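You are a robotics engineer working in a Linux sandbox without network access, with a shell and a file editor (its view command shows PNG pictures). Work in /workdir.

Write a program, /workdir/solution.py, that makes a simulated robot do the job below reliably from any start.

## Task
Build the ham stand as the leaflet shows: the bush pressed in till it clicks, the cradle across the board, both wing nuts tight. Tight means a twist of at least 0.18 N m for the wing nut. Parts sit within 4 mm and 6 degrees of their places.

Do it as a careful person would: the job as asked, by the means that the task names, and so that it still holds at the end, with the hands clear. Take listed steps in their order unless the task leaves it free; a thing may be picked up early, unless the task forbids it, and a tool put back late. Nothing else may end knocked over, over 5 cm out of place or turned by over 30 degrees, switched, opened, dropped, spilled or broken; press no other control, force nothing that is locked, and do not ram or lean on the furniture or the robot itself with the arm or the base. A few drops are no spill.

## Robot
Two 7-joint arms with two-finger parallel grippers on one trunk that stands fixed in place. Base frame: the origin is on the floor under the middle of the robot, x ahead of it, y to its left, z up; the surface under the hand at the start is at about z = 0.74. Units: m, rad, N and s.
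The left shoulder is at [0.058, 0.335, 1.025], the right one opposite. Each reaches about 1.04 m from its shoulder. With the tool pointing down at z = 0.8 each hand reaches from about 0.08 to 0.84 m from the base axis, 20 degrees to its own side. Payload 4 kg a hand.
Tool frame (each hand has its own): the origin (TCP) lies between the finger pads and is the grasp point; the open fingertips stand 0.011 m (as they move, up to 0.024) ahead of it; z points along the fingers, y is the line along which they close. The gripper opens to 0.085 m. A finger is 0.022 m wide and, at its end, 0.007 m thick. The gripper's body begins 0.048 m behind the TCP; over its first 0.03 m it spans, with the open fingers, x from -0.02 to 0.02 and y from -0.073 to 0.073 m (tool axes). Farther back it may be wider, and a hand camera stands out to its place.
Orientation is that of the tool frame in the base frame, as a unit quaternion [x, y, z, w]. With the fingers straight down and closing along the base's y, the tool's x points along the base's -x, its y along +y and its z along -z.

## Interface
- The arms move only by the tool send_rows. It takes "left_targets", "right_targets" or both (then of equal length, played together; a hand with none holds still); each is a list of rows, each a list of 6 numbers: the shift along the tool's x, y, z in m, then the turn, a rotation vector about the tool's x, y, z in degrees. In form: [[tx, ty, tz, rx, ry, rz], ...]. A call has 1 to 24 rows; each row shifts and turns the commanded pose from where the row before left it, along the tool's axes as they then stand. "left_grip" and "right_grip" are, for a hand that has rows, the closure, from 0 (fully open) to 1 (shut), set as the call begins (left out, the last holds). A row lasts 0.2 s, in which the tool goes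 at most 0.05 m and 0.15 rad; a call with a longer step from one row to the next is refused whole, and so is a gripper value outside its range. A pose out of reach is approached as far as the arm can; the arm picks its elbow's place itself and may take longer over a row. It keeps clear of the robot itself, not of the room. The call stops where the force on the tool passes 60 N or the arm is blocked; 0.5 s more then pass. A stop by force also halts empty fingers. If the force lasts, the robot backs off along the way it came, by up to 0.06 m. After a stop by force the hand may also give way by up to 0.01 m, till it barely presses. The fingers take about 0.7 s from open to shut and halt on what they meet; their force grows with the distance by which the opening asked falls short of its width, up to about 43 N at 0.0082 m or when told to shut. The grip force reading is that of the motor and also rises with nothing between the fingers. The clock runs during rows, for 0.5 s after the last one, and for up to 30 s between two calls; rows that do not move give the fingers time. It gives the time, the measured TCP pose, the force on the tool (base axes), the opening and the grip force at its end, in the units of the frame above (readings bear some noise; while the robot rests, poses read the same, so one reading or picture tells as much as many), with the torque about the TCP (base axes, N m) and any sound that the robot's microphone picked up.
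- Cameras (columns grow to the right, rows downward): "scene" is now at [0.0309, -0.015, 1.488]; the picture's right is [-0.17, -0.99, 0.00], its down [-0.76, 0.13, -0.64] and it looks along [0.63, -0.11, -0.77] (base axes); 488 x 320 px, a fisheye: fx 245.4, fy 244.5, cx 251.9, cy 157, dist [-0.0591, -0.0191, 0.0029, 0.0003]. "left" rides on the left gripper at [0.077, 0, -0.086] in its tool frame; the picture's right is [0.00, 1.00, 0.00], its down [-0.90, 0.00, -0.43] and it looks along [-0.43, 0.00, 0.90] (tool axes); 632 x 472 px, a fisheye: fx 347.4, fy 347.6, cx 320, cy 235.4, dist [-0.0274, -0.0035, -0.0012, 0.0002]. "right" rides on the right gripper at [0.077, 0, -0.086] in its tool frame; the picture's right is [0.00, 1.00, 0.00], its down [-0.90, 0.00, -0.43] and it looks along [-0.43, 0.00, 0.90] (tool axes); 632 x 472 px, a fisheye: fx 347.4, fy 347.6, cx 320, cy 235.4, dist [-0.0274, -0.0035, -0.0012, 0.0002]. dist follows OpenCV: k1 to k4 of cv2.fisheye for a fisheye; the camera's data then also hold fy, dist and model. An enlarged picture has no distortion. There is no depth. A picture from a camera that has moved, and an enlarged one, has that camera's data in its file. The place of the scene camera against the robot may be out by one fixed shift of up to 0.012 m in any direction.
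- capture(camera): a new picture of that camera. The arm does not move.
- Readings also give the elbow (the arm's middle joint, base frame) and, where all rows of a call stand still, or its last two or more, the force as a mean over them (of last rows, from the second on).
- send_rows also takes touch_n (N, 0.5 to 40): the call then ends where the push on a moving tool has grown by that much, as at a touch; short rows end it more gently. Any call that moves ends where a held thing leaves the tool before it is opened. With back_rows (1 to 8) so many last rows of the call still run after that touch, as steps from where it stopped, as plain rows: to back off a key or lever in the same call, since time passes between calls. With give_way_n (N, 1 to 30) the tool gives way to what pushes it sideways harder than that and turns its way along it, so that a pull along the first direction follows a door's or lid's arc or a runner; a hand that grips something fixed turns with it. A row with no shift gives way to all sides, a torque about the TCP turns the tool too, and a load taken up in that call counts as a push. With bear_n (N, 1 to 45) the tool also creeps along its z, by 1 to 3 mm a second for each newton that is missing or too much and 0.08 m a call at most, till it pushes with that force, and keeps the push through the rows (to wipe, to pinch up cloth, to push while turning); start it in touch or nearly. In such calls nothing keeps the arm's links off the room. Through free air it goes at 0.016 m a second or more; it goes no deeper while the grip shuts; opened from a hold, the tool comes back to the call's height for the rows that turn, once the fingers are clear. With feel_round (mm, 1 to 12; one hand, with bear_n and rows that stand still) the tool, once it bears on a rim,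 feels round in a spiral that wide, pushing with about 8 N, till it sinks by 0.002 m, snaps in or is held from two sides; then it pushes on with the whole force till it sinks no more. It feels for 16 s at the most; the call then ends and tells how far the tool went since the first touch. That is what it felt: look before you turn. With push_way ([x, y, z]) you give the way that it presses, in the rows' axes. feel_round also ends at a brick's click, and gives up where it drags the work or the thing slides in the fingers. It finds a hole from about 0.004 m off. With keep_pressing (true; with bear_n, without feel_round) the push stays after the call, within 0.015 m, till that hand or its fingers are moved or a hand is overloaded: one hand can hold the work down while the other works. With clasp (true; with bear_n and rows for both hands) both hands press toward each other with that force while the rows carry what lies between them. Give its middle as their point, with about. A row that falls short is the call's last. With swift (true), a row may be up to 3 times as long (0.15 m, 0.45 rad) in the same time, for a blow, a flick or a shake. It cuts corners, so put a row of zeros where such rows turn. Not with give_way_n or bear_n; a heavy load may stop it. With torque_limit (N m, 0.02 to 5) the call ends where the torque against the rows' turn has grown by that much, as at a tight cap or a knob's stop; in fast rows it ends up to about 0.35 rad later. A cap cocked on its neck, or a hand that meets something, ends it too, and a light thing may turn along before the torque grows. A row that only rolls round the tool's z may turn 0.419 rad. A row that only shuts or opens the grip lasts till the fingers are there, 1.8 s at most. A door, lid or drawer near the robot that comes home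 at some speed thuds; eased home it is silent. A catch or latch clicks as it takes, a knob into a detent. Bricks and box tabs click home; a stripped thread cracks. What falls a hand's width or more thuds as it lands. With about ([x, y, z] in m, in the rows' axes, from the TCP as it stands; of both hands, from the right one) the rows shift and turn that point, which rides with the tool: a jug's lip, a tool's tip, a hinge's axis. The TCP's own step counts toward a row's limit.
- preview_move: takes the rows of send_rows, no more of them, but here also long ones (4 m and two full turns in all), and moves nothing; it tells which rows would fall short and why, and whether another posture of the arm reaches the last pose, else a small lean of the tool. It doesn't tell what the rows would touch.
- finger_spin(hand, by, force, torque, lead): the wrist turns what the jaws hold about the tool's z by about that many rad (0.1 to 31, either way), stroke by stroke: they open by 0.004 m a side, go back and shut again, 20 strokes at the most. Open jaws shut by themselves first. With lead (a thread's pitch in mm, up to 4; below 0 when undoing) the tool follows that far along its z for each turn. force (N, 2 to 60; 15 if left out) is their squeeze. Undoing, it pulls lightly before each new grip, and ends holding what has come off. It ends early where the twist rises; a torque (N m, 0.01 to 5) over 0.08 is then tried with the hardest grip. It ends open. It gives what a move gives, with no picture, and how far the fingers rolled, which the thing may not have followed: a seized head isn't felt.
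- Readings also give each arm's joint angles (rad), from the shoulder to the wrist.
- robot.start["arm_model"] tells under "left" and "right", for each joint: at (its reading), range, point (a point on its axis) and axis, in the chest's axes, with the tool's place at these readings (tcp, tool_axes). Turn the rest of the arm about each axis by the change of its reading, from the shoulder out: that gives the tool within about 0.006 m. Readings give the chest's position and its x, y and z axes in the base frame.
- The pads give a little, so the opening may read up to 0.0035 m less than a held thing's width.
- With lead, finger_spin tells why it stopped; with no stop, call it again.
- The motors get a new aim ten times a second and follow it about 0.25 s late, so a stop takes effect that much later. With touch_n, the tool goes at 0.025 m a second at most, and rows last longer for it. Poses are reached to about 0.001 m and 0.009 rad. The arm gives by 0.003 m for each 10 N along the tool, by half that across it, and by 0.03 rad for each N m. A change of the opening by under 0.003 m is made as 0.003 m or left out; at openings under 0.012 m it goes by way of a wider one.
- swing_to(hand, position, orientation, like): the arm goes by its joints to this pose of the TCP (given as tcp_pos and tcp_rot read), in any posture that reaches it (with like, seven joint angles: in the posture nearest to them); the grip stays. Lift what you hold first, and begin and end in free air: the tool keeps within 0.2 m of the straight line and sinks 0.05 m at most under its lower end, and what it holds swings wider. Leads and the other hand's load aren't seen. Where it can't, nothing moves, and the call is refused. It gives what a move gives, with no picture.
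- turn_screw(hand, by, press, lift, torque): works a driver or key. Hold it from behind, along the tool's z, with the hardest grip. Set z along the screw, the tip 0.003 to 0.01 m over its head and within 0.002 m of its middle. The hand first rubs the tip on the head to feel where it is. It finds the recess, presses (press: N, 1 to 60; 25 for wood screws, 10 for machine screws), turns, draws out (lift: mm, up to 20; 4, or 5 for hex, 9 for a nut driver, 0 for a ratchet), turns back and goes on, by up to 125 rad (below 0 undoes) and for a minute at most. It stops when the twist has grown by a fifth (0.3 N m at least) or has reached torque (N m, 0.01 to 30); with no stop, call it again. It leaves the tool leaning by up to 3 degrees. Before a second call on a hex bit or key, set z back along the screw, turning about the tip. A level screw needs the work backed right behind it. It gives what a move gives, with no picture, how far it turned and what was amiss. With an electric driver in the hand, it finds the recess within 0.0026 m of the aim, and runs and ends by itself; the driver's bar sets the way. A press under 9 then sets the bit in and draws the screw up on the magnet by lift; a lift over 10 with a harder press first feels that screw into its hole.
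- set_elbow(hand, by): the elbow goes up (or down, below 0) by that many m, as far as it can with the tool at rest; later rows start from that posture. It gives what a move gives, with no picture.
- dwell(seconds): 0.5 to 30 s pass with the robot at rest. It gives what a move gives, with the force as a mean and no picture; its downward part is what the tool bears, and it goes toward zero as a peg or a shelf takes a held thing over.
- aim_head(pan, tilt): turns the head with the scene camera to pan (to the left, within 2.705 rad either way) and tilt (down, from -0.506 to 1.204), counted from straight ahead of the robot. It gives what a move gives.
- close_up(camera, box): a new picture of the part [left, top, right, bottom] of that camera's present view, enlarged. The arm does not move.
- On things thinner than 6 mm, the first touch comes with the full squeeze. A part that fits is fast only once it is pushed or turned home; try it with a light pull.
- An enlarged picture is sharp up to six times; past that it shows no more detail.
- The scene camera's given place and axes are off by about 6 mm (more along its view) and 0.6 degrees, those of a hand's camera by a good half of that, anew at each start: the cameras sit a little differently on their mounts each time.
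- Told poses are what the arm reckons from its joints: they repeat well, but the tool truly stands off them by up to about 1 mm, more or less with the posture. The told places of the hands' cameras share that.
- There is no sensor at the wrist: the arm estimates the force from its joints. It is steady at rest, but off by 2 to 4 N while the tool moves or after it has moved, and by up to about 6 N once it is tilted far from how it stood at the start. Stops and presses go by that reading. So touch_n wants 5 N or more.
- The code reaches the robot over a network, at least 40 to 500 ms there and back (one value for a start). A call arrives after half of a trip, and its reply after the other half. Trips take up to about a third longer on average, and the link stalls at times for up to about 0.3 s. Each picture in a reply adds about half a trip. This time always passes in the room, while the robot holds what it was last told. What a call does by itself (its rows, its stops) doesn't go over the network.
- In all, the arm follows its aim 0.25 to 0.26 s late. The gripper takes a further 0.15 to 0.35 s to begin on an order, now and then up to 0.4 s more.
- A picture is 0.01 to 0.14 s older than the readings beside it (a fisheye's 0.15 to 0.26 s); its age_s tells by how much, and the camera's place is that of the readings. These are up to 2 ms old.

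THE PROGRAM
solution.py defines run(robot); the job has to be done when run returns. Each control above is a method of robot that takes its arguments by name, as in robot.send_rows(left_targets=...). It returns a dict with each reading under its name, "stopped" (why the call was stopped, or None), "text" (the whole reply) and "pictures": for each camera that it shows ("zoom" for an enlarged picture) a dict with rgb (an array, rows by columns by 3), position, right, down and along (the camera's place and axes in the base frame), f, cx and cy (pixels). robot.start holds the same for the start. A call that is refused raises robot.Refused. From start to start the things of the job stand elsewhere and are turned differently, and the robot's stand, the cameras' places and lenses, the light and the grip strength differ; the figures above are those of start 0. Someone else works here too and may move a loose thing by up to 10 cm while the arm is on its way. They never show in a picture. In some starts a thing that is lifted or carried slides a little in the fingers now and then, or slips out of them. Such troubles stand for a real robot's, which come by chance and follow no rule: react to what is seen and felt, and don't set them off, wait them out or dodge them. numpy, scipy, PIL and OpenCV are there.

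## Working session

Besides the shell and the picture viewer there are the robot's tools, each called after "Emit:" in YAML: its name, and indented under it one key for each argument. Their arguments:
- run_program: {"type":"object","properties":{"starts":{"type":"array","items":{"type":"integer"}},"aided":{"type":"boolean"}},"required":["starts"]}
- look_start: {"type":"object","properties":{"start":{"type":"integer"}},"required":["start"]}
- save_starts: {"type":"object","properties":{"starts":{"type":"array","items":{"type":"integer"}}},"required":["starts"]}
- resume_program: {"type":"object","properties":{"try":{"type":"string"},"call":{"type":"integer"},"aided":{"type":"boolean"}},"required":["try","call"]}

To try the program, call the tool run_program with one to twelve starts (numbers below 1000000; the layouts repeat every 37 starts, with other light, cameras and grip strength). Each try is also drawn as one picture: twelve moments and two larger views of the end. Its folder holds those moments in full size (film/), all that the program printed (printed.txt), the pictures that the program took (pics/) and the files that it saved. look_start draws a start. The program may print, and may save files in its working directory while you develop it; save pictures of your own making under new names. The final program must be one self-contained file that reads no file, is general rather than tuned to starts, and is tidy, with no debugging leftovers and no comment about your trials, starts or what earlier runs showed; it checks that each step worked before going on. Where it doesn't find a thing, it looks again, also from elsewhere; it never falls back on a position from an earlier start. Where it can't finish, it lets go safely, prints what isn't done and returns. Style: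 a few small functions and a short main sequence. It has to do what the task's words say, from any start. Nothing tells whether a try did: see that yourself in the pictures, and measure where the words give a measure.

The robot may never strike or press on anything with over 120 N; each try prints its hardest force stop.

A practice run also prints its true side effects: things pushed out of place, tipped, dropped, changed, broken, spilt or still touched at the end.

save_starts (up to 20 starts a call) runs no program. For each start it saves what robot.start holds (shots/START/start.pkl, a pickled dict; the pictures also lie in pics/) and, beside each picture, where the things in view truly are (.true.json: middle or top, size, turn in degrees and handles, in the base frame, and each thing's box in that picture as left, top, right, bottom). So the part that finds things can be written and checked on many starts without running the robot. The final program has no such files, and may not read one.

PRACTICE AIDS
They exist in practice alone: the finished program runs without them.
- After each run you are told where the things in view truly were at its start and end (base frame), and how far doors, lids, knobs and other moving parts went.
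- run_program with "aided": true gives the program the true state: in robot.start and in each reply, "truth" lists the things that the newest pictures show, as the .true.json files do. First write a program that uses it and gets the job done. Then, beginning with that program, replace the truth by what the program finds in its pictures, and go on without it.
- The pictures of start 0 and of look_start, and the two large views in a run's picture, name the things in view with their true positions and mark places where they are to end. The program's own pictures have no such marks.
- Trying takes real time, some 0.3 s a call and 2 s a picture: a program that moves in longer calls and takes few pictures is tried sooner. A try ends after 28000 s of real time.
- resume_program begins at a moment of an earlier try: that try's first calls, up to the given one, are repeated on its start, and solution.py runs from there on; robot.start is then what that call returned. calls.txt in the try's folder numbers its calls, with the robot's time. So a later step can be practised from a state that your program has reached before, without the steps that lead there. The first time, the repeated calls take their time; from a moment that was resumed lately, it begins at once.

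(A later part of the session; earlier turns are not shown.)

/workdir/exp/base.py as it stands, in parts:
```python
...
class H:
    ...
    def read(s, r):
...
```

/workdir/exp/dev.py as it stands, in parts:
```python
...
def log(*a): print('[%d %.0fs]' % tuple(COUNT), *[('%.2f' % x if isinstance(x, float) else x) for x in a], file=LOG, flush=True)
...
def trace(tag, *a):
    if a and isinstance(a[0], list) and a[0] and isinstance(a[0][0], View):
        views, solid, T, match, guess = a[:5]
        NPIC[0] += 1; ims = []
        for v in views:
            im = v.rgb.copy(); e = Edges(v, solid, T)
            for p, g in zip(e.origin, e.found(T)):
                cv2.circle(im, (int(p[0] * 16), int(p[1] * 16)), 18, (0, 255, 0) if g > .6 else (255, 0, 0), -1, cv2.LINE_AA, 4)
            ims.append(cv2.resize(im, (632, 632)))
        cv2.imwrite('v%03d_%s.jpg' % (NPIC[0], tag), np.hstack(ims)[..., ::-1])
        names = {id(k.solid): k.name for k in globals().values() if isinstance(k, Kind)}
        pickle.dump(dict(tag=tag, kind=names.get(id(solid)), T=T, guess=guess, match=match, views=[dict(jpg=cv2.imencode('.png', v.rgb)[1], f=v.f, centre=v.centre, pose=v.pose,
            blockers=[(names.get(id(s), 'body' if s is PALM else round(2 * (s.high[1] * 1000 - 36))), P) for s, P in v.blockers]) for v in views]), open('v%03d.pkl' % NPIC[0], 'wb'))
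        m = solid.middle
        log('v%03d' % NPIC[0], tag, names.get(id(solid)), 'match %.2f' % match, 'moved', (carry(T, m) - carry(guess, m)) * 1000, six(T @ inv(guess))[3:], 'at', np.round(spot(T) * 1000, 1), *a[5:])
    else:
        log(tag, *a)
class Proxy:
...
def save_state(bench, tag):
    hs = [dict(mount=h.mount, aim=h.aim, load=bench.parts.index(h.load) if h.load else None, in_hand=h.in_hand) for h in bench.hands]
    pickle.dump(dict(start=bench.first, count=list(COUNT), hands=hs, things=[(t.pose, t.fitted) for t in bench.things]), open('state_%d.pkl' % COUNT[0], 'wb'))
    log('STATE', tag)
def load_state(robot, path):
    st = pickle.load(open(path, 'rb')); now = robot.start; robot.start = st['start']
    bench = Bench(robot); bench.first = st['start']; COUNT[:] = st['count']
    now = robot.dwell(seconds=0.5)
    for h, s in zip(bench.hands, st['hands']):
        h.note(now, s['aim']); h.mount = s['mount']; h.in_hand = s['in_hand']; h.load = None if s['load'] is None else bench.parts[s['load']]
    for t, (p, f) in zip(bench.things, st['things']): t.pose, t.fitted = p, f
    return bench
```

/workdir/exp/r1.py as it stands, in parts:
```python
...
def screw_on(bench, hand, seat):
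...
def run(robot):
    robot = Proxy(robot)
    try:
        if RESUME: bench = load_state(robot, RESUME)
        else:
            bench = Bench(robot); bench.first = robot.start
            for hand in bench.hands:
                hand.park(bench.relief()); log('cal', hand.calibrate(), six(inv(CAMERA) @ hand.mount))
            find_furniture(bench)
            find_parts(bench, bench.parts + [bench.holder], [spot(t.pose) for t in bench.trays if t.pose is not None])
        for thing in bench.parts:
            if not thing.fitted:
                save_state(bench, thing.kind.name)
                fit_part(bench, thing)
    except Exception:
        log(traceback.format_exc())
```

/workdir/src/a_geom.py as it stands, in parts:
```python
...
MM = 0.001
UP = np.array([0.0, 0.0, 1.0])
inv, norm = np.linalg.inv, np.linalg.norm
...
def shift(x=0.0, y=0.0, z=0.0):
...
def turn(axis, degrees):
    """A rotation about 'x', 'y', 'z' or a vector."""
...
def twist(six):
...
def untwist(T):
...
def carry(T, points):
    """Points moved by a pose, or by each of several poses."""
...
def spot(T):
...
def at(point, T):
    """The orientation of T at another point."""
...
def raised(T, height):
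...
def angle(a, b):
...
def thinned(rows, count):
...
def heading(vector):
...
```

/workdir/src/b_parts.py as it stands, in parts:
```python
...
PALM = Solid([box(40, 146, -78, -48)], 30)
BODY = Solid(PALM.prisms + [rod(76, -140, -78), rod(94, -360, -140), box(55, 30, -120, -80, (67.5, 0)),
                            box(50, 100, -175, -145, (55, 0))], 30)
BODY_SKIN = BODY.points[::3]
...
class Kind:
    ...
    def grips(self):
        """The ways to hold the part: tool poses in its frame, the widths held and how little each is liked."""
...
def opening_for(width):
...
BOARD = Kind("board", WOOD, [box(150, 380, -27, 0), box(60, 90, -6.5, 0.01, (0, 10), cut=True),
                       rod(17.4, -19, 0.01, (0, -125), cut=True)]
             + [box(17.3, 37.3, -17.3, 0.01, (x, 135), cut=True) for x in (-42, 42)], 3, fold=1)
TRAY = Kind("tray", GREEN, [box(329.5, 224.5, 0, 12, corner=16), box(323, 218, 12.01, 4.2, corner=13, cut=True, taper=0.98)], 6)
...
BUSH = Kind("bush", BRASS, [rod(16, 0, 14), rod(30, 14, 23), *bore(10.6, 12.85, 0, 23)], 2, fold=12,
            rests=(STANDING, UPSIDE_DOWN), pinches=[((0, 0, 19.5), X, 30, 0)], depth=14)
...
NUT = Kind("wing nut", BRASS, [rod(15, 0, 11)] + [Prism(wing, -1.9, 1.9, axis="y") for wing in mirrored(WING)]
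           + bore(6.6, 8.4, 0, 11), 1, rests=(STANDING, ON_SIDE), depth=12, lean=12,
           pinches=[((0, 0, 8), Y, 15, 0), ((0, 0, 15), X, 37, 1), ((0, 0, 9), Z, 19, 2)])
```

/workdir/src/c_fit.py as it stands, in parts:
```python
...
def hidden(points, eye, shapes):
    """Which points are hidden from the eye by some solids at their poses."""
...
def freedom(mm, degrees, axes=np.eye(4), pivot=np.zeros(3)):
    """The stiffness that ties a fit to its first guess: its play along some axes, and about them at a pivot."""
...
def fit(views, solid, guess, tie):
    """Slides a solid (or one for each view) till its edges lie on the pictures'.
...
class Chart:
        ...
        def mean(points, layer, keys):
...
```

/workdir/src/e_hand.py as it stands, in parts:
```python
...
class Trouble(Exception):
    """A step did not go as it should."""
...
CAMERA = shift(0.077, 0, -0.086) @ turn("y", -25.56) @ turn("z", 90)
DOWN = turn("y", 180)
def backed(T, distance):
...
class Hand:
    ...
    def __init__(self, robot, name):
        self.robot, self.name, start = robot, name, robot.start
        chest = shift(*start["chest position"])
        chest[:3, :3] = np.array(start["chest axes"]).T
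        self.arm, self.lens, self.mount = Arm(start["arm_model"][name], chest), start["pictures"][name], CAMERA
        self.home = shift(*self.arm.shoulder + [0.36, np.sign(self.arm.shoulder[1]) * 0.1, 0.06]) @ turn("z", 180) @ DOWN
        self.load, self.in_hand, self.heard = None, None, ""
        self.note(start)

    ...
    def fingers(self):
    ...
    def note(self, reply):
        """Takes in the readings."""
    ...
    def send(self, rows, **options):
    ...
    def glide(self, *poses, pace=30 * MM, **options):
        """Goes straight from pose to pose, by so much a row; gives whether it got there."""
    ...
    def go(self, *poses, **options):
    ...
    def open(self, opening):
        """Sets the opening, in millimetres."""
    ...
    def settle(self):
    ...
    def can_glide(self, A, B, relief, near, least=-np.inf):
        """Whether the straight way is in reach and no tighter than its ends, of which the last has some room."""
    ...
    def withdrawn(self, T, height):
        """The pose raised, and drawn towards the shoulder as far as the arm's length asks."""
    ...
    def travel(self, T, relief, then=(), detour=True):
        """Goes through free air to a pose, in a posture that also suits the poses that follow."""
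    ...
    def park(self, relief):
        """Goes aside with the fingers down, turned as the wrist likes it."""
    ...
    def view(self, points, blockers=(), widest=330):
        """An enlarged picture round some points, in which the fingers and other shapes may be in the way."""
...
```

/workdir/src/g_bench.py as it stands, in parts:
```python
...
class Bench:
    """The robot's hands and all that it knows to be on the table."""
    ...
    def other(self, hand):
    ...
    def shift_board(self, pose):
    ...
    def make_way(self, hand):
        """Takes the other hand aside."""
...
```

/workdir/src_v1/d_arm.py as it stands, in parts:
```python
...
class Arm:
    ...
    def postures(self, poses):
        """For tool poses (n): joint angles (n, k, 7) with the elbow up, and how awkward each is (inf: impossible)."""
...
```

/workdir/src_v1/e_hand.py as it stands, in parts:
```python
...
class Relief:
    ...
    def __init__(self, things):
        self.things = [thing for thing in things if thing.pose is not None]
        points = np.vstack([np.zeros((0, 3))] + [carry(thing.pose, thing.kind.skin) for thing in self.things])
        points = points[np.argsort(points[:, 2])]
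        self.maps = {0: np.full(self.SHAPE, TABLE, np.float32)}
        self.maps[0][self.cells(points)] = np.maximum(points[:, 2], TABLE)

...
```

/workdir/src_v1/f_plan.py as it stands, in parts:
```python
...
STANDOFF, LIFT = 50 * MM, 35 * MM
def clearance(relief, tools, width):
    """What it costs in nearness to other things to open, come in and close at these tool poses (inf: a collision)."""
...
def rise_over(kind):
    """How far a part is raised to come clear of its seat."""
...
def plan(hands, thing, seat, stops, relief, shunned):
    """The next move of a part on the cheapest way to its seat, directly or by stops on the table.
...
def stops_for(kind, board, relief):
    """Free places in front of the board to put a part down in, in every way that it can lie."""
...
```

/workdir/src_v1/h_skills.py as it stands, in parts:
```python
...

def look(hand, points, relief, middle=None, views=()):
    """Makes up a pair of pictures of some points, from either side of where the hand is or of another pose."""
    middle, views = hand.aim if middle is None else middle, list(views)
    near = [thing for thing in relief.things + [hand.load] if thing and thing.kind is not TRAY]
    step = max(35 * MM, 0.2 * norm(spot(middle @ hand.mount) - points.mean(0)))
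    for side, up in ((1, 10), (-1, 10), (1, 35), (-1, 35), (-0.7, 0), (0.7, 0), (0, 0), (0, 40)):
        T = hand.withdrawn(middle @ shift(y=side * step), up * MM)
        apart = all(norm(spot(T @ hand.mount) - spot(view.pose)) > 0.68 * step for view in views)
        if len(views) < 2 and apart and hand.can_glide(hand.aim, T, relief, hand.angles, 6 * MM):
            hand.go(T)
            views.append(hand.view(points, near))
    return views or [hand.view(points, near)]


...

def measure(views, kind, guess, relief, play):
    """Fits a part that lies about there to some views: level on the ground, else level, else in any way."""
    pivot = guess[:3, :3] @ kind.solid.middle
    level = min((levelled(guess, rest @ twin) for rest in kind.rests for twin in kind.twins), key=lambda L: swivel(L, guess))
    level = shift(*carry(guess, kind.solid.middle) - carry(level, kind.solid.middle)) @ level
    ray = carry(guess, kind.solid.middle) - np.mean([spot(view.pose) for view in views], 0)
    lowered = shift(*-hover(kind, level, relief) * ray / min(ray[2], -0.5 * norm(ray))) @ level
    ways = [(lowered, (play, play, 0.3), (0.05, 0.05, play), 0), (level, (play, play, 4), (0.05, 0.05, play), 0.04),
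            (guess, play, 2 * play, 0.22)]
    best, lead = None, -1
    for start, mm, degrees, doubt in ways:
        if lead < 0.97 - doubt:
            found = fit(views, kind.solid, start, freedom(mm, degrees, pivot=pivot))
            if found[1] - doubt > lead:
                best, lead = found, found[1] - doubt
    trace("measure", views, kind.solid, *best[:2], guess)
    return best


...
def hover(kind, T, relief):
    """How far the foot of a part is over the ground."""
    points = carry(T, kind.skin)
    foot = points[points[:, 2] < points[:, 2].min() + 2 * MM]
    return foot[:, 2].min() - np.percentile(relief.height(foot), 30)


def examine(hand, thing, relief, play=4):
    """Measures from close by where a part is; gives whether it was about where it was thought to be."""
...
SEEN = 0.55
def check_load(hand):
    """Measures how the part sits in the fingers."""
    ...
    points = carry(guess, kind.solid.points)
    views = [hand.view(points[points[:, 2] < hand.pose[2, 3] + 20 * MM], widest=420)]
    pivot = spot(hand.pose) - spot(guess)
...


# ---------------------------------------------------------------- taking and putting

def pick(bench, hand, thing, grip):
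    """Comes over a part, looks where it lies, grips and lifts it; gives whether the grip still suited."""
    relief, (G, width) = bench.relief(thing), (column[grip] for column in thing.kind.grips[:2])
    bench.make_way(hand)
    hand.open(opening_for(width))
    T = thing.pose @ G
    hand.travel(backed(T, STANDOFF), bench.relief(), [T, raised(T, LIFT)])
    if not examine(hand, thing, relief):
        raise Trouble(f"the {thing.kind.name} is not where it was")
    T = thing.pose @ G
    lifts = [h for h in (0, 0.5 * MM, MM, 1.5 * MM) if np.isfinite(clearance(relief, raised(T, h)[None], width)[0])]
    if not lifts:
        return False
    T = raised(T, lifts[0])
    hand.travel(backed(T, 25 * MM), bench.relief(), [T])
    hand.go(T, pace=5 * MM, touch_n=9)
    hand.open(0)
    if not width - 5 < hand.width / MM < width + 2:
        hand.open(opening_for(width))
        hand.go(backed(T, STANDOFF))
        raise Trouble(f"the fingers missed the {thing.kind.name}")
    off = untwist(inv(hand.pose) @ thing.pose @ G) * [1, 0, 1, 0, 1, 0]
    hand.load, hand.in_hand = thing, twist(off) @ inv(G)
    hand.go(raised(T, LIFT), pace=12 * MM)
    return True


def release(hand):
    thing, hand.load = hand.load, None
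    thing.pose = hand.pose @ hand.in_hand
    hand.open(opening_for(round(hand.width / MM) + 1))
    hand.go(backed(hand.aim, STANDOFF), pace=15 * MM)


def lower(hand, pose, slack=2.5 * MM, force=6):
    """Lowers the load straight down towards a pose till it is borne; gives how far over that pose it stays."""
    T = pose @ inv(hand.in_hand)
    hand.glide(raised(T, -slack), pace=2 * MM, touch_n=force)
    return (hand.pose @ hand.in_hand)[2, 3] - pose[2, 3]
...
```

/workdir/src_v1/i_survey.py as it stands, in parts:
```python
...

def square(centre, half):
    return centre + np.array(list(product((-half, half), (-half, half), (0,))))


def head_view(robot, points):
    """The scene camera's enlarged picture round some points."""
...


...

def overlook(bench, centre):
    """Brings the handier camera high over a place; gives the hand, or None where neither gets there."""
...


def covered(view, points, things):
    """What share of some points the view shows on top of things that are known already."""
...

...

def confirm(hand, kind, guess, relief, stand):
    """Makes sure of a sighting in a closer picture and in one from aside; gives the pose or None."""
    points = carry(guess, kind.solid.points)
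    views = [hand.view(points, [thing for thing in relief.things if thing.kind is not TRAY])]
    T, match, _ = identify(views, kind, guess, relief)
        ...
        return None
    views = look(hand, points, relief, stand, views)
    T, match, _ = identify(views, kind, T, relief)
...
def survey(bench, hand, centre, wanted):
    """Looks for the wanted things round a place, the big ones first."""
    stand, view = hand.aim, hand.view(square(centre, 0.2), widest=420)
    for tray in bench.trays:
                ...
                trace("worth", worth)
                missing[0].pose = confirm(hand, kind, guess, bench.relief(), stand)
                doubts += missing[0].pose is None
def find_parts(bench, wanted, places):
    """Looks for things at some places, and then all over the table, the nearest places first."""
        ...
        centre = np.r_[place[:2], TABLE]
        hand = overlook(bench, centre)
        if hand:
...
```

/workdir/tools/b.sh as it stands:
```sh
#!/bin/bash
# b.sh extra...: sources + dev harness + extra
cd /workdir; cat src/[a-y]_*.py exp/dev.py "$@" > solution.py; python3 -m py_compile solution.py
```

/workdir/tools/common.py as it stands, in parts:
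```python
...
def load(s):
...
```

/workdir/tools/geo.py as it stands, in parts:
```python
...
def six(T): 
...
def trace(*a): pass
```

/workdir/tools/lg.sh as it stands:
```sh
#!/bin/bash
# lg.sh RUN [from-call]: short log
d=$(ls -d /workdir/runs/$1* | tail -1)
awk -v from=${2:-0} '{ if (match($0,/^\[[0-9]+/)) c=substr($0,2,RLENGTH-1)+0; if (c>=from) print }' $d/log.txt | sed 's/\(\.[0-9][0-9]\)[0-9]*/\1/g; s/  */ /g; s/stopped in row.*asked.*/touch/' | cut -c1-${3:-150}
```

```bash
cd /workdir && python3 - <<'EOF'
s = open('src/h_skills.py').read()
a, b = s.index('def look('), s.index('def measure(')
s = s[:a] + '''FROM_ABOVE = [(0, 0.33, 0), (12, 0.33, 0.4), (24, 0.33, 1.4), (36, 0.33, 3.2)]
FROM_ASIDE = [(55, 0.24, 0), (67, 0.24, 0.2), (45, 0.29, 0.8), (58, 0.3, 0.8), (70, 0.3, 1), (35, 0.34, 2)]


def vantage(bench, hands, points, stands):
    """Brings the handiest camera to a free view of some points; gives its hand, or None where none gets there.

    A stand is a tilt from straight above, a distance and how little it is liked.
    """
    relief, poses, dislikes, choices = bench.relief(*hands), [], [], []
    for (tilt, distance, dislike), bearing in product(stands, range(0, 360, 20)):
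        eye = shift(*points.mean(0)) @ turn("z", bearing) @ turn("x", tilt) @ DOWN @ shift(z=-distance)
        blind = np.mean([hidden(thinned(points, 40), carry(eye, [side, 0, 0]), relief.blockers) for side in (-0.06, 0.06)])
        poses += [eye @ turn("z", roll) @ turn("y", 13) @ shift(*-spot(CAMERA)) for roll in range(0, 360, 30)]
        dislikes += [dislike + 12 * blind] * 12
    poses = np.array(poses)
    hull = np.vstack([fingers(85).points[::4], BODY_SKIN])
    room = [relief.room(raised(poses @ shift(y=side), 10 * MM), hull, 20) for side in (-0.06, 0, 0.06)]
    dislikes = np.where(room[1] > 35 * MM, dislikes + 2 * np.sum(np.less(room, 20 * MM), 0), np.inf)
    for hand in hands:
        angles, cost = hand.arm.postures(poses)
        cost = (cost + 0.4 * np.abs(angles - hand.angles).max(2)).min(1) + dislikes
        choices.append((cost.min(), hand, poses[cost.argmin()]))
    cost, hand, T = min(choices, key=lambda choice: choice[0])
    trace("vantage", hand.name, cost, spot(T @ CAMERA) - points.mean(0), T[:3, 0])
    if not np.isfinite(cost):
        return None
    if len(hands) > 1:
        bench.make_way(hand)
    hand.open(85)
    hand.travel(T, bench.relief(hand))
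    hand.stand = T
    return hand


def look(hand, points, relief, views=()):
    """Makes up a pair of pictures of some points, from either side of the hand's stand."""
    views, step = list(views), max(35 * MM, 0.25 * norm(spot(hand.stand @ hand.mount) - points.mean(0)))
    first = 1 if carry(inv(hand.stand), spot(hand.pose))[1] > -step / 2 else -1
    for side, up in ((1, 10), (-1, 10), (1, 35), (-1, 35), (-0.7, 0), (0.7, 0), (0, 0), (0, 40)):
        T = hand.withdrawn(hand.stand @ shift(y=first * side * step), up * MM)
        apart = all(norm(spot(T @ hand.mount) - spot(view.pose)) > 0.68 * step for view in views)
        if len(views) < 2 and apart and hand.can_glide(hand.pose, T, relief, hand.angles, 6 * MM):
            if norm(spot(T) - spot(hand.pose)) > 3 * MM:
                hand.go(T)
            views.append(hand.view(points, relief.blockers))
    return views or [hand.view(points, relief.blockers)]


''' + s[b:]
s = s.replace('points = carry(T, kind.skin)', 'points = carry(T, kind.solid.skin)')
a, b = s.index('# ---------------------------------------------------------------- taking and putting'), len(s)
s = s[:a] + '''# ---------------------------------------------------------------- taking and putting

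def pick(bench, hand, thing, grip):
    """Comes over a part, looks where it lies, grips and lifts it; gives whether the grip still suited."""
    G, width = (column[grip] for column in thing.kind.grips[:2])
    bench.make_way(hand)
    hand.open(opening_for(width))
    T, relief = thing.pose @ G, bench.relief(hand, thing)
    hand.stand = backed(T, STANDOFF)
    hand.travel(hand.stand, bench.relief(hand), [T, raised(T, LIFT)])
    if not examine(hand, thing, relief):
        raise Trouble(f"the {thing.kind.name} is not where it was")
    T = thing.pose @ G
    lifts = [h for h in (0, 0.5 * MM, MM, 1.5 * MM) if np.isfinite(clearance(relief, raised(T, h)[None], width)[0])]
    if not lifts:
        return False
    T = raised(T, lifts[0])
    hand.travel(backed(T, 25 * MM), bench.relief(hand), [T])
    hand.go(T, pace=5 * MM, touch_n=9)
    hand.open(0)
    if not width - 5 < hand.width / MM < width + 2:
        hand.open(opening_for(width))
        hand.go(backed(T, STANDOFF))
        raise Trouble(f"the fingers missed the {thing.kind.name}")
    off = untwist(inv(hand.pose) @ thing.pose @ G) * [1, 0, 1, 0, 1, 0]
    hand.load, hand.in_hand = thing, twist(off) @ inv(G)
    hand.go(raised(hand.pose, LIFT), pace=12 * MM)
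    return True


def release(hand):
    hand.load = None
    hand.open(opening_for(round(hand.width / MM) + 1))
    hand.go(backed(hand.pose, STANDOFF), pace=15 * MM)


def lower(hand, level, force, pace=2 * MM):
    """Lowers the load straight down to a level or till it is borne; gives how far over that level it stays."""
    hand.glide(raised(hand.pose, level - hand.load.pose[2, 3]), pace=pace, touch_n=force)
    return hand.load.pose[2, 3] - level


def set_down(bench, hand, pose):
    T = pose @ inv(hand.in_hand)
    hand.travel(raised(T, LIFT), bench.relief(hand), [T, backed(T, STANDOFF)])
    check_load(hand)
    hand.go(raised(pose @ inv(hand.in_hand), 4 * MM), pace=12 * MM)
    lower(hand, pose[2, 3] - 1.5 * MM, 6)
    release(hand)


# ---------------------------------------------------------------- fitting

def lower_part(kind):
    return kind.solid.points[kind.solid.points[:, 2] < 70 * MM]


def find_seat(bench, thing, views):
    """Measures the board, or the parts that are to bear this one, and gives the seat's pose."""
    board = bench.board
    if not thing.bearers:
        tie = freedom((5, 5, 1.5), (0.05, 0.05, 1.5), pivot=board.pose[:3, :3] @ spot(thing.seat))
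        T, match, _ = fit(views, BOARD.solid, board.pose, tie)
        trace("board", views, board.kind.solid, T, match, board.pose)
        if match < SEEN:
            raise Trouble("the board is not where it was")
        bench.shift_board(T)
        return T @ thing.seat
    for bearer, mark in thing.bearers:
        tie = freedom((3, 3, 1.5), 0.7, pivot=bearer.pose[:3, :3] @ mark)
        T, match, _ = fit(views, bearer.kind.solid, bearer.pose, tie)
        trace("bearer", views, bearer.kind.solid, T, match, bearer.pose)
        if match < SEEN:
            raise Trouble(f"the {bearer.kind.name} is not where it was")
        bearer.pose = T
    seen = np.array([carry(bearer.pose, mark) for bearer, mark in thing.bearers])
    drawn = np.array([carry(board.pose @ bearer.seat, mark) for bearer, mark in thing.bearers])
    trace("span", norm(seen[-1] - seen[0]) / MM, (seen - drawn) / MM)
    yaw = heading(seen[-1] - seen[0]) - heading(drawn[-1] - drawn[0])
    return shift(*seen.mean(0)) @ turn("z", yaw) @ shift(*-drawn.mean(0)) @ board.pose @ thing.seat


def sight(bench, hand):
    """Has the free hand measure the load and its seat in the same pictures; gives the seat's pose."""
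    thing, eye = hand.load, bench.other(hand)
    seat, foot = bench.board.pose @ thing.seat, lower_part(thing.kind)
    points = np.vstack([carry(thing.pose, foot), carry(raised(seat, thing.kind.depth / 2), foot)])
    if not vantage(bench, [eye], points, FROM_ASIDE):
        raise Trouble(f"no camera gets to see the place of the {thing.kind.name}")
    views = look(eye, np.vstack([points, square(spot(seat), 35 * MM)]), bench.relief(eye))
    T, match, _ = fit(views, thing.kind.solid, thing.pose, freedom(2, 0.5))
    trace("held", views, thing.kind.solid, T, match, thing.pose)
    if match > SEEN:
        hand.in_hand, thing.pose = inv(hand.pose) @ T, T
    return find_seat(bench, thing, views)


def square(centre, half):
    return centre + np.array(list(product((-half, half), (-half, half), (0,))))


PECKS = [(0, 0)] + [(r * np.cos(a), r * np.sin(a)) for r, n in ((0.9, 6), (1.8, 10)) for a in np.arange(n) * 2 * np.pi / n]


def poise(hand, pose):
    """Brings the load to a pose from a little above, and again while its foot is off to the side."""
    T = pose @ inv(hand.in_hand)
    for _ in range(4):
        hand.go(raised(T, 4 * MM), T, pace=2 * MM if norm(spot(T) - spot(hand.pose)) < 8 * MM else 4 * MM)
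        trace("poise", six(inv(pose) @ hand.load.pose))
        if norm((spot(hand.load.pose) - spot(pose))[:2]) < 0.25 * MM:
            break


def insert(hand, seat, depth):
    """Brings the load down into its seat, trying round about where it lands on the rim; gives the height left."""
    floor = seat[2, 3]
    for x, y in PECKS:
        poise(hand, shift(x * MM, y * MM, depth + 3 * MM) @ seat)
        lower(hand, floor + depth - 7 * MM, 6)
        trace("peck", x, y, six(inv(seat) @ hand.load.pose), hand.force, hand.reply["stopped"])
        if hand.load.pose[2, 3] < floor + depth - 3.5 * MM:
            if depth > 15 * MM:
                lower(hand, floor + 4 * MM, 14, 5 * MM)
                trace("slide", six(inv(seat) @ hand.load.pose), hand.force, hand.reply["stopped"])
            lower(hand, floor - 3 * MM, 9)
            trace("down", six(inv(seat) @ hand.load.pose), hand.force, hand.reply["stopped"])
            return hand.load.pose[2, 3] - floor
        hand.go(raised(hand.pose, 4 * MM))
    raise Trouble(f"the {hand.load.kind.name} does not go in")


def press_home(bench, hand, bush):
    """Presses on the bush with the shut fingertips, harder each time, till it snaps in."""
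    hand.open(0)
    tips = carry(at(np.zeros(3), hand.pose), fingers(0).points)
    low = tips[tips[:, 2] < tips[:, 2].min() + MM]
    T = at(carry(bush.pose, [0, 0, BUSH.solid.high[2]]) - np.r_[low[:, :2].mean(0), low[:, 2].min()], hand.pose)
    hand.travel(raised(T, 8 * MM), bench.relief(hand))
    hand.glide(raised(T, -3 * MM), pace=2 * MM, touch_n=6)
    for force in (15, 25, 35, 45):
        if "snap" not in hand.heard:
            hand.send(np.zeros((10, 6)), bear_n=force, push_way=(-UP @ T[:3, :3]).tolist())
            trace("press", force, (spot(hand.pose) - spot(T)) / MM, hand.force, hand.reply["stopped"])
    hand.glide(raised(hand.pose, STANDOFF))
    trace("after", (spot(hand.pose) - spot(T)) / MM)
    if "snap" not in hand.heard:
        raise Trouble("the bush does not click")


def seat_part(bench, hand, thing, pose):
    kind, twin, eye = thing.kind, inv(bench.board.pose @ thing.seat) @ pose, bench.other(hand)
    T = pose @ inv(hand.in_hand)
    hand.travel(raised(T, rise_over(kind)), bench.relief(hand), [T, backed(T, STANDOFF)])
    check_load(hand)
    seat = sight(bench, hand) @ twin
    hand.heard = ""
    insert(hand, seat, kind.depth)
    if kind is NUT:
        screw_on(bench, hand, seat)
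    release(hand)
    if kind is BUSH:
        press_home(bench, hand, thing)
    seat, thing.pose = seat @ inv(twin), thing.pose @ inv(twin)
    views = look(eye, carry(seat, kind.solid.points), bench.relief(eye, thing))
    T, match, _ = fit(views, kind.solid, thing.pose, freedom((1.5, 1.5, 5), 1))
    trace("seated", views, kind.solid, T, match, seat)
    if match < SEEN:
        raise Trouble(f"the {kind.name} is not in its seat")
    thing.pose, thing.fitted = T, True


def fit_part(bench, thing):
    for _ in range(8):
        relief = bench.relief(thing, *bench.hands)
        seat, stops = bench.board.pose @ thing.seat, stops_for(thing.kind, bench.board, relief)
        hand, grip, thing.pose, goal, last = plan(bench.hands, thing, seat, stops, relief, [])
        trace("plan", thing.kind.name, hand.name, thing.kind.grips[1][grip], grip, last, angle((goal @ thing.kind.grips[0][grip])[:3, 2], -UP))
        try:
            picked = pick(bench, hand, thing, grip)
        except Trouble as trouble:
            trace("TROUBLE", trouble)
            where, thing.pose = thing.middle, None
            find_parts(bench, [thing], [where])
            continue
        if picked:
            if last:
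                return seat_part(bench, hand, thing, goal)
            set_down(bench, hand, goal)
'''
s = s.replace('views = [hand.view(points[points[:, 2] < hand.pose[2, 3] + 20 * MM], widest=420)]', 'views = [hand.view(points[points[:, 2] < hand.pose[2, 3] + 20 * MM], widest=420)]')
open('src/h_skills.py', 'w').write(s)

s = open('src/i_survey.py').read()
a, b = s.index('def square('), s.index('def head_view')
s = s[:a] + s[b:]
a, b = s.index('def overlook('), s.index('def covered')
s = s[:a] + s[b:]
s = s.replace('thing.kind.skin', 'thing.kind.solid.skin')
s = s.replace('def confirm(hand, kind, guess, relief, stand)', 'def confirm(hand, kind, guess, relief)')
s = s.replace('hand.view(points, [thing for thing in relief.things if thing.kind is not TRAY])', 'hand.view(points, relief.blockers)')
s = s.replace('look(hand, points, relief, stand, views)', 'look(hand, points, relief, views)')
s = s.replace('stand, view = hand.aim, hand.view(', 'view = hand.view(')
s = s.replace('bench.relief(), stand)', 'bench.relief(hand))')
s = s.replace('hand = overlook(bench, centre)', 'hand = vantage(bench, bench.hands, square(centre + 30 * MM * UP, 0.08), FROM_ABOVE)')
open('src/i_survey.py', 'w').write(s)
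s = open('src/h_skills.py').read().replace('[(0, 0.33, 0), (12, 0.33, 0.4), (24, 0.33, 1.4), (36, 0.33, 3.2)]', '[(0, 0.3, 0), (12, 0.3, 0.4), (24, 0.3, 1.4), (36, 0.3, 3.2)]')
open('src/h_skills.py', 'w').write(s)
s = open('src/e_hand.py').read().replace('self.load, self.in_hand, self.heard = None, None, ""', 'self.load, self.in_hand, self.stand, self.heard = None, None, None, ""')
open('src/e_hand.py', 'w').write(s)

s = open('exp/dev.py').read()
s = s.replace("dict(mount=h.mount, aim=h.aim,", "dict(mount=h.mount, stand=h.stand,")
s = s.replace("h.note(now, s['aim']); h.mount = s['mount']; h.in_hand = s['in_hand']; h.load = None if s['load'] is None else bench.parts[s['load']]",
              "h.mount = s['mount']; h.stand = s.get('stand'); h.in_hand = s['in_hand']; h.load = None if s['load'] is None else bench.parts[s['load']]; h.note(now)")
s = s.replace("'body' if s is PALM else", "'body' if s is PALM else 'BODY' if s is BODY else")
open('exp/dev.py', 'w').write(s)
s = open('exp/r1.py').read().replace('hand.park(bench.relief())', 'hand.park(bench.relief(hand))')
open('exp/r1.py', 'w').write(s)
EOF
grep -n "aim\b\|kind.skin\|relief.things" src/*.py; cat tools/geo.py | head -60; ls runs/014_start3/state*
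```

```text
import sys, time, pickle, glob; sys.path.insert(0,'/workdir/tools')
from common import loadpic, save, load
for _f in sorted(glob.glob('/workdir/src/[a-y]_*.py')): exec(compile(open(_f).read(),_f,'exec'))
np.set_printoptions(suppress=True,linewidth=160,precision=3)
def camera_pose(picture):
    T = shift(*picture["position"]); u, _, v = np.linalg.svd(np.array([picture[k] for k in ("right", "down", "along")]).T); T[:3, :3] = u @ v
    return T
def overlay(view, solid, T, im=None, k=1):
    im=view.rgb.copy() if im is None else im
    e=Edges(view,solid,T); f=e.found(T)
    for p,g in zip(e.origin,f):
        cv2.circle(im,(int(p[0]*16),int(p[1]*16)),16*k,(0,255,0) if g>.6 else (255,0,0),-1,cv2.LINE_AA,4)
    return im
def sheet(path,ims,cols=3,scale=1):
    h=max(i.shape[0] for i in ims); w=max(i.shape[1] for i in ims)
    M=np.zeros((h*((len(ims)+cols-1)//cols),w*cols,3),np.uint8)
    for k,i in enumerate(ims): M[k//cols*h:k//cols*h+i.shape[0],k%cols*w:k%cols*w+i.shape[1]]=i
    save(path,cv2.resize(M,None,fx=scale,fy=scale,interpolation=cv2.INTER_AREA))
def six(T): 
    u=untwist(T); return np.round(np.r_[u[:3]*1000,np.degrees(u[3:])],2)
def shape_fit(make,params,views,poses,tie,fixed=(),rounds=4,reach=2*MM):
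    """joint Gauss-Newton over shape parameters; views is a list of view groups, each group with its own pose"""
    from scipy.spatial import cKDTree
    params=dict(params); poses=list(poses); guess=list(poses)
    names=[k for k in params if k not in fixed]
    for it in range(rounds):
        S=make(**params)
        poses=[fit(vs,S,g,tie,reach if it==0 else 1*MM,start=T)[0] for vs,T,g in zip(views,poses,guess)]
        alt=[make(**{**params,k:params[k]+0.04}) for k in names]
        A=np.eye(len(names))/ (2.0)**2; b=np.zeros(len(names))
        for vs,T,g in zip(views,poses,guess):
            Hpp=tie.copy(); Hps=0; Hss=0; bs=0; bp=-tie@np.r_[spot(T)-spot(g),untwist(T@inv(g))[3:]]
            for v in vs:
                e=Edges(v,S,T,3*MM); gap,sure,lever=e.pulls(T,max(reach/2*0.55**it,0.2*MM))
                idx=cKDTree(S.points).query(e.points)[1]; cols=[]
                for a in alt:
                    d,j=cKDTree(np.c_[a.points,np.abs(a.tangents)*3*MM]).query(np.c_[e.points,np.abs(S.tangents[idx])*3*MM])
                    dp=a.points[j]-e.points; t=S.tangents[idx]; dp-=t*np.sum(dp*t,1)[:,None]
                    dp[norm(dp,axis=1)>0.1*MM]=0
                    cols.append(np.sum((dp@T[:3,:3].T)*lever[:,:3],1)/0.04)
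                Js=np.array(cols).T; w=sure*40/max(len(gap),40)/(0.15*MM)**2
                Hpp=Hpp+lever.T@(lever*w[:,None]); Hps=Hps+lever.T@(Js*w[:,None]); Hss=Hss+Js.T@(Js*w[:,None])
                bp=bp+lever.T@(w*gap); bs=bs+Js.T@(w*gap)
            A+=Hss-Hps.T@np.linalg.solve(Hpp,Hps); b+=bs-Hps.T@np.linalg.solve(Hpp,bp)
        d=np.linalg.solve(A,b); sd=np.sqrt(np.diag(inv(A)))
        for k,x in zip(names,d): params[k]+=x
    print({k:'%.2f±%.2f'%(params[k],s) for k,s in zip(names,sd)})
    S=make(**params)
    res=[fit(vs,S,g,tie,1*MM,start=T) for vs,T,g in zip(views,poses,guess)]
    for r,g in zip(res,guess): print('   match %.2f'%r[1],'d',np.round((spot(r[0])-spot(g))*1000,1),np.round(np.degrees(untwist(r[0]@inv(g))[3:]),2))
    return [overlay(v,S,r[0]) for vs,r in zip(views,res) for v in vs]
KINDS={k.name:k for k in list(globals().values()) if isinstance(k,Kind)}
def reload_views(path):
    d=pickle.load(open(path,'rb')); vs=[]
    for v in d['views']:
        bl=[(KINDS[n].solid if n in KINDS else PALM if n=='body' else fingers(n),P) for n,P in v['blockers']]
        vs.append(View(dict(rgb=cv2.imdecode(v['jpg'],1),f=v['f'],cx=v['centre'][0],cy=v['centre'][1]),v['pose'],bl))
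    return d,vs

def trace(*a): pass
runs/014_start3/state_103.pkl
runs/014_start3/state_165.pkl
runs/014_start3/state_221.pkl
runs/014_start3/state_256.pkl
```

```bash
cd /workdir && python3 - <<'EOF'
s = open('src/h_skills.py').read()
s = s.replace("dislikes + 2 * np.sum(np.less(room, 20 * MM), 0), np.inf)", "dislikes + 2 * np.sum(np.less(room, 20 * MM), 0), np.inf) + 4 * np.abs(poses[:, 2, 1])")
open('src/h_skills.py', 'w').write(s)
s = open('tools/geo.py').read().replace("PALM if n=='body' else", "PALM if n=='body' else BODY if n=='BODY' else")
open('tools/geo.py', 'w').write(s)
EOF
cat > tools/res.sh <<'EOF'
#!/bin/bash
# res.sh RUN CALL [harness]: build solution.py resuming from a state (no args: from the start)
cd /workdir
if [ -n "$1" ] && [ "$1" != "-" ]; then d=$(ls -d /workdir/runs/$1* | tail -1); echo "RESUME='$d/state_$2.pkl'" > exp/_resume.py; else echo "RESUME=None" > exp/_resume.py; fi
tools/b.sh ${3:-exp/r1.py} exp/_resume.py
EOF
chmod +x tools/res.sh; tools/res.sh 014 103
```

```text
(no output)
```

Emit:
resume_program:
  try: "014_start3"
  call: 103
  aided: true

```text
start 3: the program ran to its end; ended at 227 s after 56 calls; force stops 0; side effects: ham bush is still touched; picture: runs/015_start3/film.png
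truly, at the start (base frame, m): ham stand board middle [0.675, 0.02, 0.753], turned -90.0 degrees; upright middle [0.626, 0.418, 0.752], turned -93.0 degrees; spacer sleeve middle [0.554, 0.273, 0.759], turned -93.0 degrees; upright middle [0.622, 0.332, 0.752], turned -93.0 degrees; spacer sleeve middle [0.684, 0.267, 0.759], turned -93.0 degrees; brace panel middle [0.603, -0.275, 0.758], turned 116.0 degrees; hoof saddle middle [0.723, -0.259, 0.757], turned -90.0 degrees; clamp bar middle [0.723, -0.327, 0.756], turned -90.0 degrees; hip cradle middle [0.723, -0.393, 0.783], turned -90.0 degrees; drip dish middle [0.603, -0.383, 0.754], turned 0.0 degrees; wing nut middle [0.52, -0.256, 0.754], turned -90.0 degrees; wing nut middle [0.522, -0.309, 0.751], turned 12.0 degrees; swivel bush middle [0.497, -0.363, 0.755], turned 63.0 degrees; green spares tray middle [0.638, -0.325, 0.751], turned -90.0 degrees; green parts tray middle [0.628, 0.354, 0.746], turned -93.0 degrees; ham stand leaflet middle [0.96, 0.025, 0.873], turned -96.0 degrees
truly, at the end (base frame, m): ham stand board middle [0.675, 0.02, 0.753], turned -90.0 degrees; upright middle [0.626, 0.418, 0.752], turned -93.0 degrees; spacer sleeve middle [0.554, 0.273, 0.759], turned -93.0 degrees; upright middle [0.622, 0.332, 0.752], turned -93.0 degrees; spacer sleeve middle [0.684, 0.267, 0.759], turned -93.0 degrees; brace panel middle [0.603, -0.275, 0.758], turned 167.0 degrees; hoof saddle middle [0.723, -0.259, 0.757], turned -90.0 degrees; clamp bar middle [0.723, -0.327, 0.756], turned -90.0 degrees; hip cradle middle [0.723, -0.393, 0.783], turned -90.0 degrees; drip dish middle [0.676, 0.031, 0.771], turned -90.0 degrees; wing nut middle [0.52, -0.256, 0.754], turned -90.0 degrees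; wing nut middle [0.524, -0.308, 0.751], turned 12.0 degrees; swivel bush middle [0.675, -0.108, 0.8], turned -149.0 degrees; green spares tray middle [0.638, -0.325, 0.751], turned -90.0 degrees; ham stand leaflet middle [0.96, 0.025, 0.873], turned -96.0 degrees; green parts tray middle [0.628, 0.354, 0.746], turned -93.0 degrees
```

```bash
cd /workdir && tools/lg.sh 015 0 200 | cut -c1-170
```

```text
[104 123s] STATE dish
[104 123s] plan dish right 56 125 True 15.00
[112 136s] v001 measure dish match 0.72 moved [-0.96 1. 0.51] [ 0.01 0.01 -0.13] at [ 600.9 -381.4 744.9]
[121 153s] v002 load dish match 0.61 moved [-0.16 0.2 -0.71] [-1.09 -0.07 0.09] at [678.3 23.3 785.2]
[121 153s] vantage left 6.63 [0. 0.22 0.09] [-0. 0.59 -0.81]
[128 165s] v003 held dish match 0.67 moved [-1.31 -3.94 2.15] [ 0.73 -0.27 -0.07] at [677. 19.5 787.4]
[128 165s] v004 board board match 0.90 moved [-3.69 4.61 1.82] [-0.19 -0. -1. ] at [674.7 18.7 768.8]
[129 167s] poise [-0.04 -0.84 0.71 -0.1 -0.08 0.05]
[130 169s] poise [ 0.16 0.75 -0.89 -0.1 -0.08 0.05]
[131 171s] poise [-0.04 -0.74 0.71 -0.1 -0.08 0.05]
[132 172s] poise [ 0.32 0.4 0.01 -0.02 -0. 0.04]
[133 174s] peck 0 0 [ 0.37 -0.55 1.41 -0.11 -0.09 -0.03] [-1.6 3.2 0.4] None
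[134 176s] down [ 0.2 0.52 1.11 -0.19 -0.15 0.14] [-0.6 -1.6 1.1] touch
[141 182s] v005 seated dish match 0.68 moved [-0.21 0.12 0.81] [-0.09 -0.39 0.05] at [674.5 28.8 763.1]
[141 182s] STATE bush
[141 182s] plan bush right 30 292 True 0.19
[150 203s] v006 measure bush match 0.95 moved [1.03 0.29 0.31] [-0. -0. -1.45] at [ 496.6 -362.8 744.6]
[158 223s] v007 load bush match 0.95 moved [ 0.68 -0.06 0.15] [-0.01 -0.19 -0. ] at [ 675.1 -106.7 789.6]
[158 223s] vantage left 5.90 [-0.17 -0.1 0.14] [0.32 0.19 0.93]
[159 227s] Traceback (most recent call last):
 File "solution.py", line 1486, in run
 fit_part(bench, thing)
 ~~~~~~~~^^^^^^^^^^^^^^
 File "solution.py", line 1313, in fit_part
 return seat_part(bench, hand, thing, goal)
 File "solution.py", line 1281, in seat_part
 seat = sight(bench, hand) @ twin
 ~~~~~^^^^^^^^^^^^^
 File "solution.py", line 1213, in sight
 if not vantage(bench, [eye], points, FROM_ASIDE):
 ~~~~~~~^^^^^^^^^^^^^^^^^^^^^^^^^^^^^^^^^^
 File "solution.py", line 1045, in vantage
 hand.travel(T, bench.relief(hand))
 ~~~~~~~~~~~^^^^^^^^^^^^^^^^^^^^^^^
 File "solution.py", line 827, in travel
 self.travel(T, relief, then, detour=False)
 ~~~~~~~~~~~^^^^^^^^^^^^^^^^^^^^^^^^^^^^^^^
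 File "solution.py", line 823, in travel
 raise Trouble(f"the {self.name} arm finds no free way")
<run_path>.Trouble: the left arm finds no free way
```

```bash
cd /workdir && cat > exp/t1.py <<'EOF'
def run(robot):
    robot = Proxy(robot)
    bench = Bench(robot); hand = bench.hands[1]
    hand.park(bench.relief(hand))
    for T in (shift(0.66, 0.0, 0.87) @ turn("z", 180) @ DOWN, shift(0.62, 0.15, 1.0) @ turn("z", 180) @ DOWN):
        hand.travel(T, bench.relief(hand)); hand.settle()
        R = hand.pose[:3, :3].copy(); p0 = spot(T).copy(); cmd = np.zeros(3)
        log('start', six(inv(T) @ hand.pose))
        def mv(*steps, n=1):
            nonlocal cmd
            rows = []
            for s in steps:
                rows += [np.r_[T[:3, :3].T @ np.array(s) * MM / n, 0, 0, 0]] * n; cmd = cmd + s
            hand.send(rows)
            return (spot(hand.pose) - p0) / MM - cmd
        for name, axis in (('y', Y), ('x', X)):
            log('stair', name, np.array([mv(axis * 0.3) @ axis for _ in range(10)] + [mv(axis * -0.3) @ axis for _ in range(10)]))
        rng = np.random.default_rng(1)
        for det, n in (((0, 0, 4), 2), ((3, 3, 4), 2), ((3, 3, 4), 1), ((8, 8, 8), 2), ((3, 3, 4), 5)):
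            det = np.array(det, float); errs = []
            for k in range(8):
                step = np.r_[rng.uniform(-1, 1, 2), 0]
                errs.append(mv(det + step, -det, n=n))
            errs = np.array(errs); log('detour', det, n, 'mean', errs.mean(0), 'sd', errs.std(0), 'y', errs[:, 1])
        e = mv((5, 5, 5)); hand.settle(); hand.settle(); log('creep', e, (spot(hand.pose) - p0) / MM - cmd)
        hand.send(np.zeros((10, 6))); log('rest rows', (spot(hand.pose) - p0) / MM - cmd)
EOF
tools/b.sh exp/t1.py
```

```text
(no output)
```

Emit:
run_program:
  starts: [3]
  aided: true

```text
start 3: the program crashed; ended at 7 s after 2 calls; force stops 0; side effects: none; picture: runs/016_start3/film.png
truly, at the start (base frame, m): ham stand board middle [0.675, 0.02, 0.753], turned -90.0 degrees; upright middle [0.626, 0.418, 0.752], turned -93.0 degrees; spacer sleeve middle [0.554, 0.273, 0.759], turned -93.0 degrees; upright middle [0.622, 0.332, 0.752], turned -93.0 degrees; spacer sleeve middle [0.684, 0.267, 0.759], turned -93.0 degrees; brace panel middle [0.603, -0.275, 0.758], turned 116.0 degrees; hoof saddle middle [0.723, -0.259, 0.757], turned -90.0 degrees; clamp bar middle [0.723, -0.327, 0.756], turned -90.0 degrees; hip cradle middle [0.723, -0.393, 0.783], turned -90.0 degrees; drip dish middle [0.603, -0.383, 0.754], turned 0.0 degrees; wing nut middle [0.52, -0.256, 0.754], turned -90.0 degrees; wing nut middle [0.522, -0.309, 0.751], turned 12.0 degrees; swivel bush middle [0.497, -0.363, 0.755], turned 63.0 degrees; green spares tray middle [0.638, -0.325, 0.751], turned -90.0 degrees; green parts tray middle [0.628, 0.354, 0.746], turned -93.0 degrees; ham stand leaflet middle [0.96, 0.025, 0.873], turned -96.0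 degrees
truly, at the end (base frame, m): ham stand board middle [0.675, 0.02, 0.753], turned -90.0 degrees; upright middle [0.626, 0.418, 0.752], turned -93.0 degrees; spacer sleeve middle [0.554, 0.273, 0.759], turned -93.0 degrees; upright middle [0.622, 0.332, 0.752], turned -93.0 degrees; spacer sleeve middle [0.684, 0.267, 0.759], turned -93.0 degrees; brace panel middle [0.603, -0.275, 0.758], turned 116.0 degrees; hoof saddle middle [0.723, -0.259, 0.757], turned -90.0 degrees; clamp bar middle [0.723, -0.327, 0.756], turned -90.0 degrees; hip cradle middle [0.723, -0.393, 0.783], turned -90.0 degrees; drip dish middle [0.603, -0.383, 0.754], turned 0.0 degrees; wing nut middle [0.52, -0.256, 0.754], turned -90.0 degrees; wing nut middle [0.522, -0.309, 0.751], turned 12.0 degrees; swivel bush middle [0.497, -0.363, 0.755], turned 63.0 degrees; green parts tray middle [0.628, 0.354, 0.746], turned -93.0 degrees; green spares tray middle [0.638, -0.325, 0.751], turned -90.0 degrees; ham stand leaflet middle [0.96, 0.025, 0.873], turned -96.0 degrees
Traceback (most recent call last):
  File "solution.py", line 1475, in run
    hand.travel(T, bench.relief(hand)); hand.settle()
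    ~~~~~~~~~~~^^^^^^^^^^^^^^^^^^^^^^^
  File "solution.py", line 827, in travel
    self.travel(T, relief, then, detour=False)
    ~~~~~~~~~~~^^^^^^^^^^^^^^^^^^^^^^^^^^^^^^^
  File "solution.py", line 823, in travel
    raise Trouble(f"the {self.name} arm finds no free way")
<run_path>.Trouble: the right arm finds no free way
```

```bash
cd /workdir && cat runs/016*/log.txt | sed 's/  */ /g'
```

```text
(no output)
```

```bash
cd /workdir && sed -i 's/^    hand.park(bench.relief(hand))$/    [h.park(bench.relief(h)) for h in bench.hands]/' exp/t1.py && tools/b.sh exp/t1.py
```

```text
(no output)
```

Emit:
resume_program:
  try: "016_start3"
  call: 0
  aided: true

```text
refused: call: 1 to 2 in that try
```

```bash
cd /workdir && cat runs/017*/log.txt | sed 's/  */ /g'
```

```text
cat: 'runs/017*/log.txt': No such file or directory
```

Emit:
resume_program:
  try: "016_start3"
  call: 1
  aided: true

```text
start 3: the program crashed; ended at 2 s after 0 calls; force stops 0; side effects: none; picture: runs/017_start3/film.png
truly, at the start (base frame, m): ham stand board middle [0.675, 0.02, 0.753], turned -90.0 degrees; upright middle [0.626, 0.418, 0.752], turned -93.0 degrees; spacer sleeve middle [0.554, 0.273, 0.759], turned -93.0 degrees; upright middle [0.622, 0.332, 0.752], turned -93.0 degrees; spacer sleeve middle [0.684, 0.267, 0.759], turned -93.0 degrees; brace panel middle [0.603, -0.275, 0.758], turned 116.0 degrees; hoof saddle middle [0.723, -0.259, 0.757], turned -90.0 degrees; clamp bar middle [0.723, -0.327, 0.756], turned -90.0 degrees; hip cradle middle [0.723, -0.393, 0.783], turned -90.0 degrees; drip dish middle [0.603, -0.383, 0.754], turned 0.0 degrees; wing nut middle [0.52, -0.256, 0.754], turned -90.0 degrees; wing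 nut middle [0.522, -0.309, 0.751], turned 12.0 degrees; swivel bush middle [0.497, -0.363, 0.755], turned 63.0 degrees; green spares tray middle [0.638, -0.325, 0.751], turned -90.0 degrees; green parts tray middle [0.628, 0.354, 0.746], turned -93.0 degrees; ham stand leaflet middle [0.96, 0.025, 0.873], turned -96.0 degrees
truly, at the end (base frame, m): ham stand board middle [0.675, 0.02, 0.753], turned -90.0 degrees; upright middle [0.626, 0.418, 0.752], turned -93.0 degrees; spacer sleeve middle [0.554, 0.273, 0.759], turned -93.0 degrees; upright middle [0.622, 0.332, 0.752], turned -93.0 degrees; spacer sleeve middle [0.684, 0.267, 0.759], turned -93.0 degrees; brace panel middle [0.603, -0.275, 0.758], turned 116.0 degrees; hoof saddle middle [0.723, -0.259, 0.757], turned -90.0 degrees; clamp bar middle [0.723, -0.327, 0.756], turned -90.0 degrees; hip cradle middle [0.723, -0.393, 0.783], turned -90.0 degrees; drip dish middle [0.603, -0.383, 0.754], turned 0.0 degrees; wing nut middle [0.52, -0.256, 0.754], turned -90.0 degrees; wing nut middle [0.522, -0.309, 0.751], turned 12.0 degrees; swivel bush middle [0.497, -0.363, 0.755], turned 63.0 degrees; green parts tray middle [0.628, 0.354, 0.746], turned -93.0 degrees; ham stand leaflet middle [0.96, 0.025, 0.873], turned -96.0 degrees; green spares tray middle [0.638, -0.325, 0.751], turned -90.0 degrees
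Traceback (most recent call last):
  File "solution.py", line 1472, in run
    bench = Bench(robot); hand = bench.hands[1]
  File "solution.py", line 987, in __init__
    self.robot, self.hands = robot, [Hand(robot, "left"), Hand(robot, "right")]
                                     ~~~~^^^^^^^^^^^^^^^
  File "solution.py", line 725, in __init__
    self.arm, self.lens, self.mount = Arm(start["arm_model"][name], chest), start["pictures"][name], CAMERA
                                                                            ~~~~~~~~~~~~~~~~~^^^^^^
KeyError: 'left'
```

```bash
cd /workdir && cat runs/017*/log.txt | sed 's/  */ /g'
```

```text
(no output)
```

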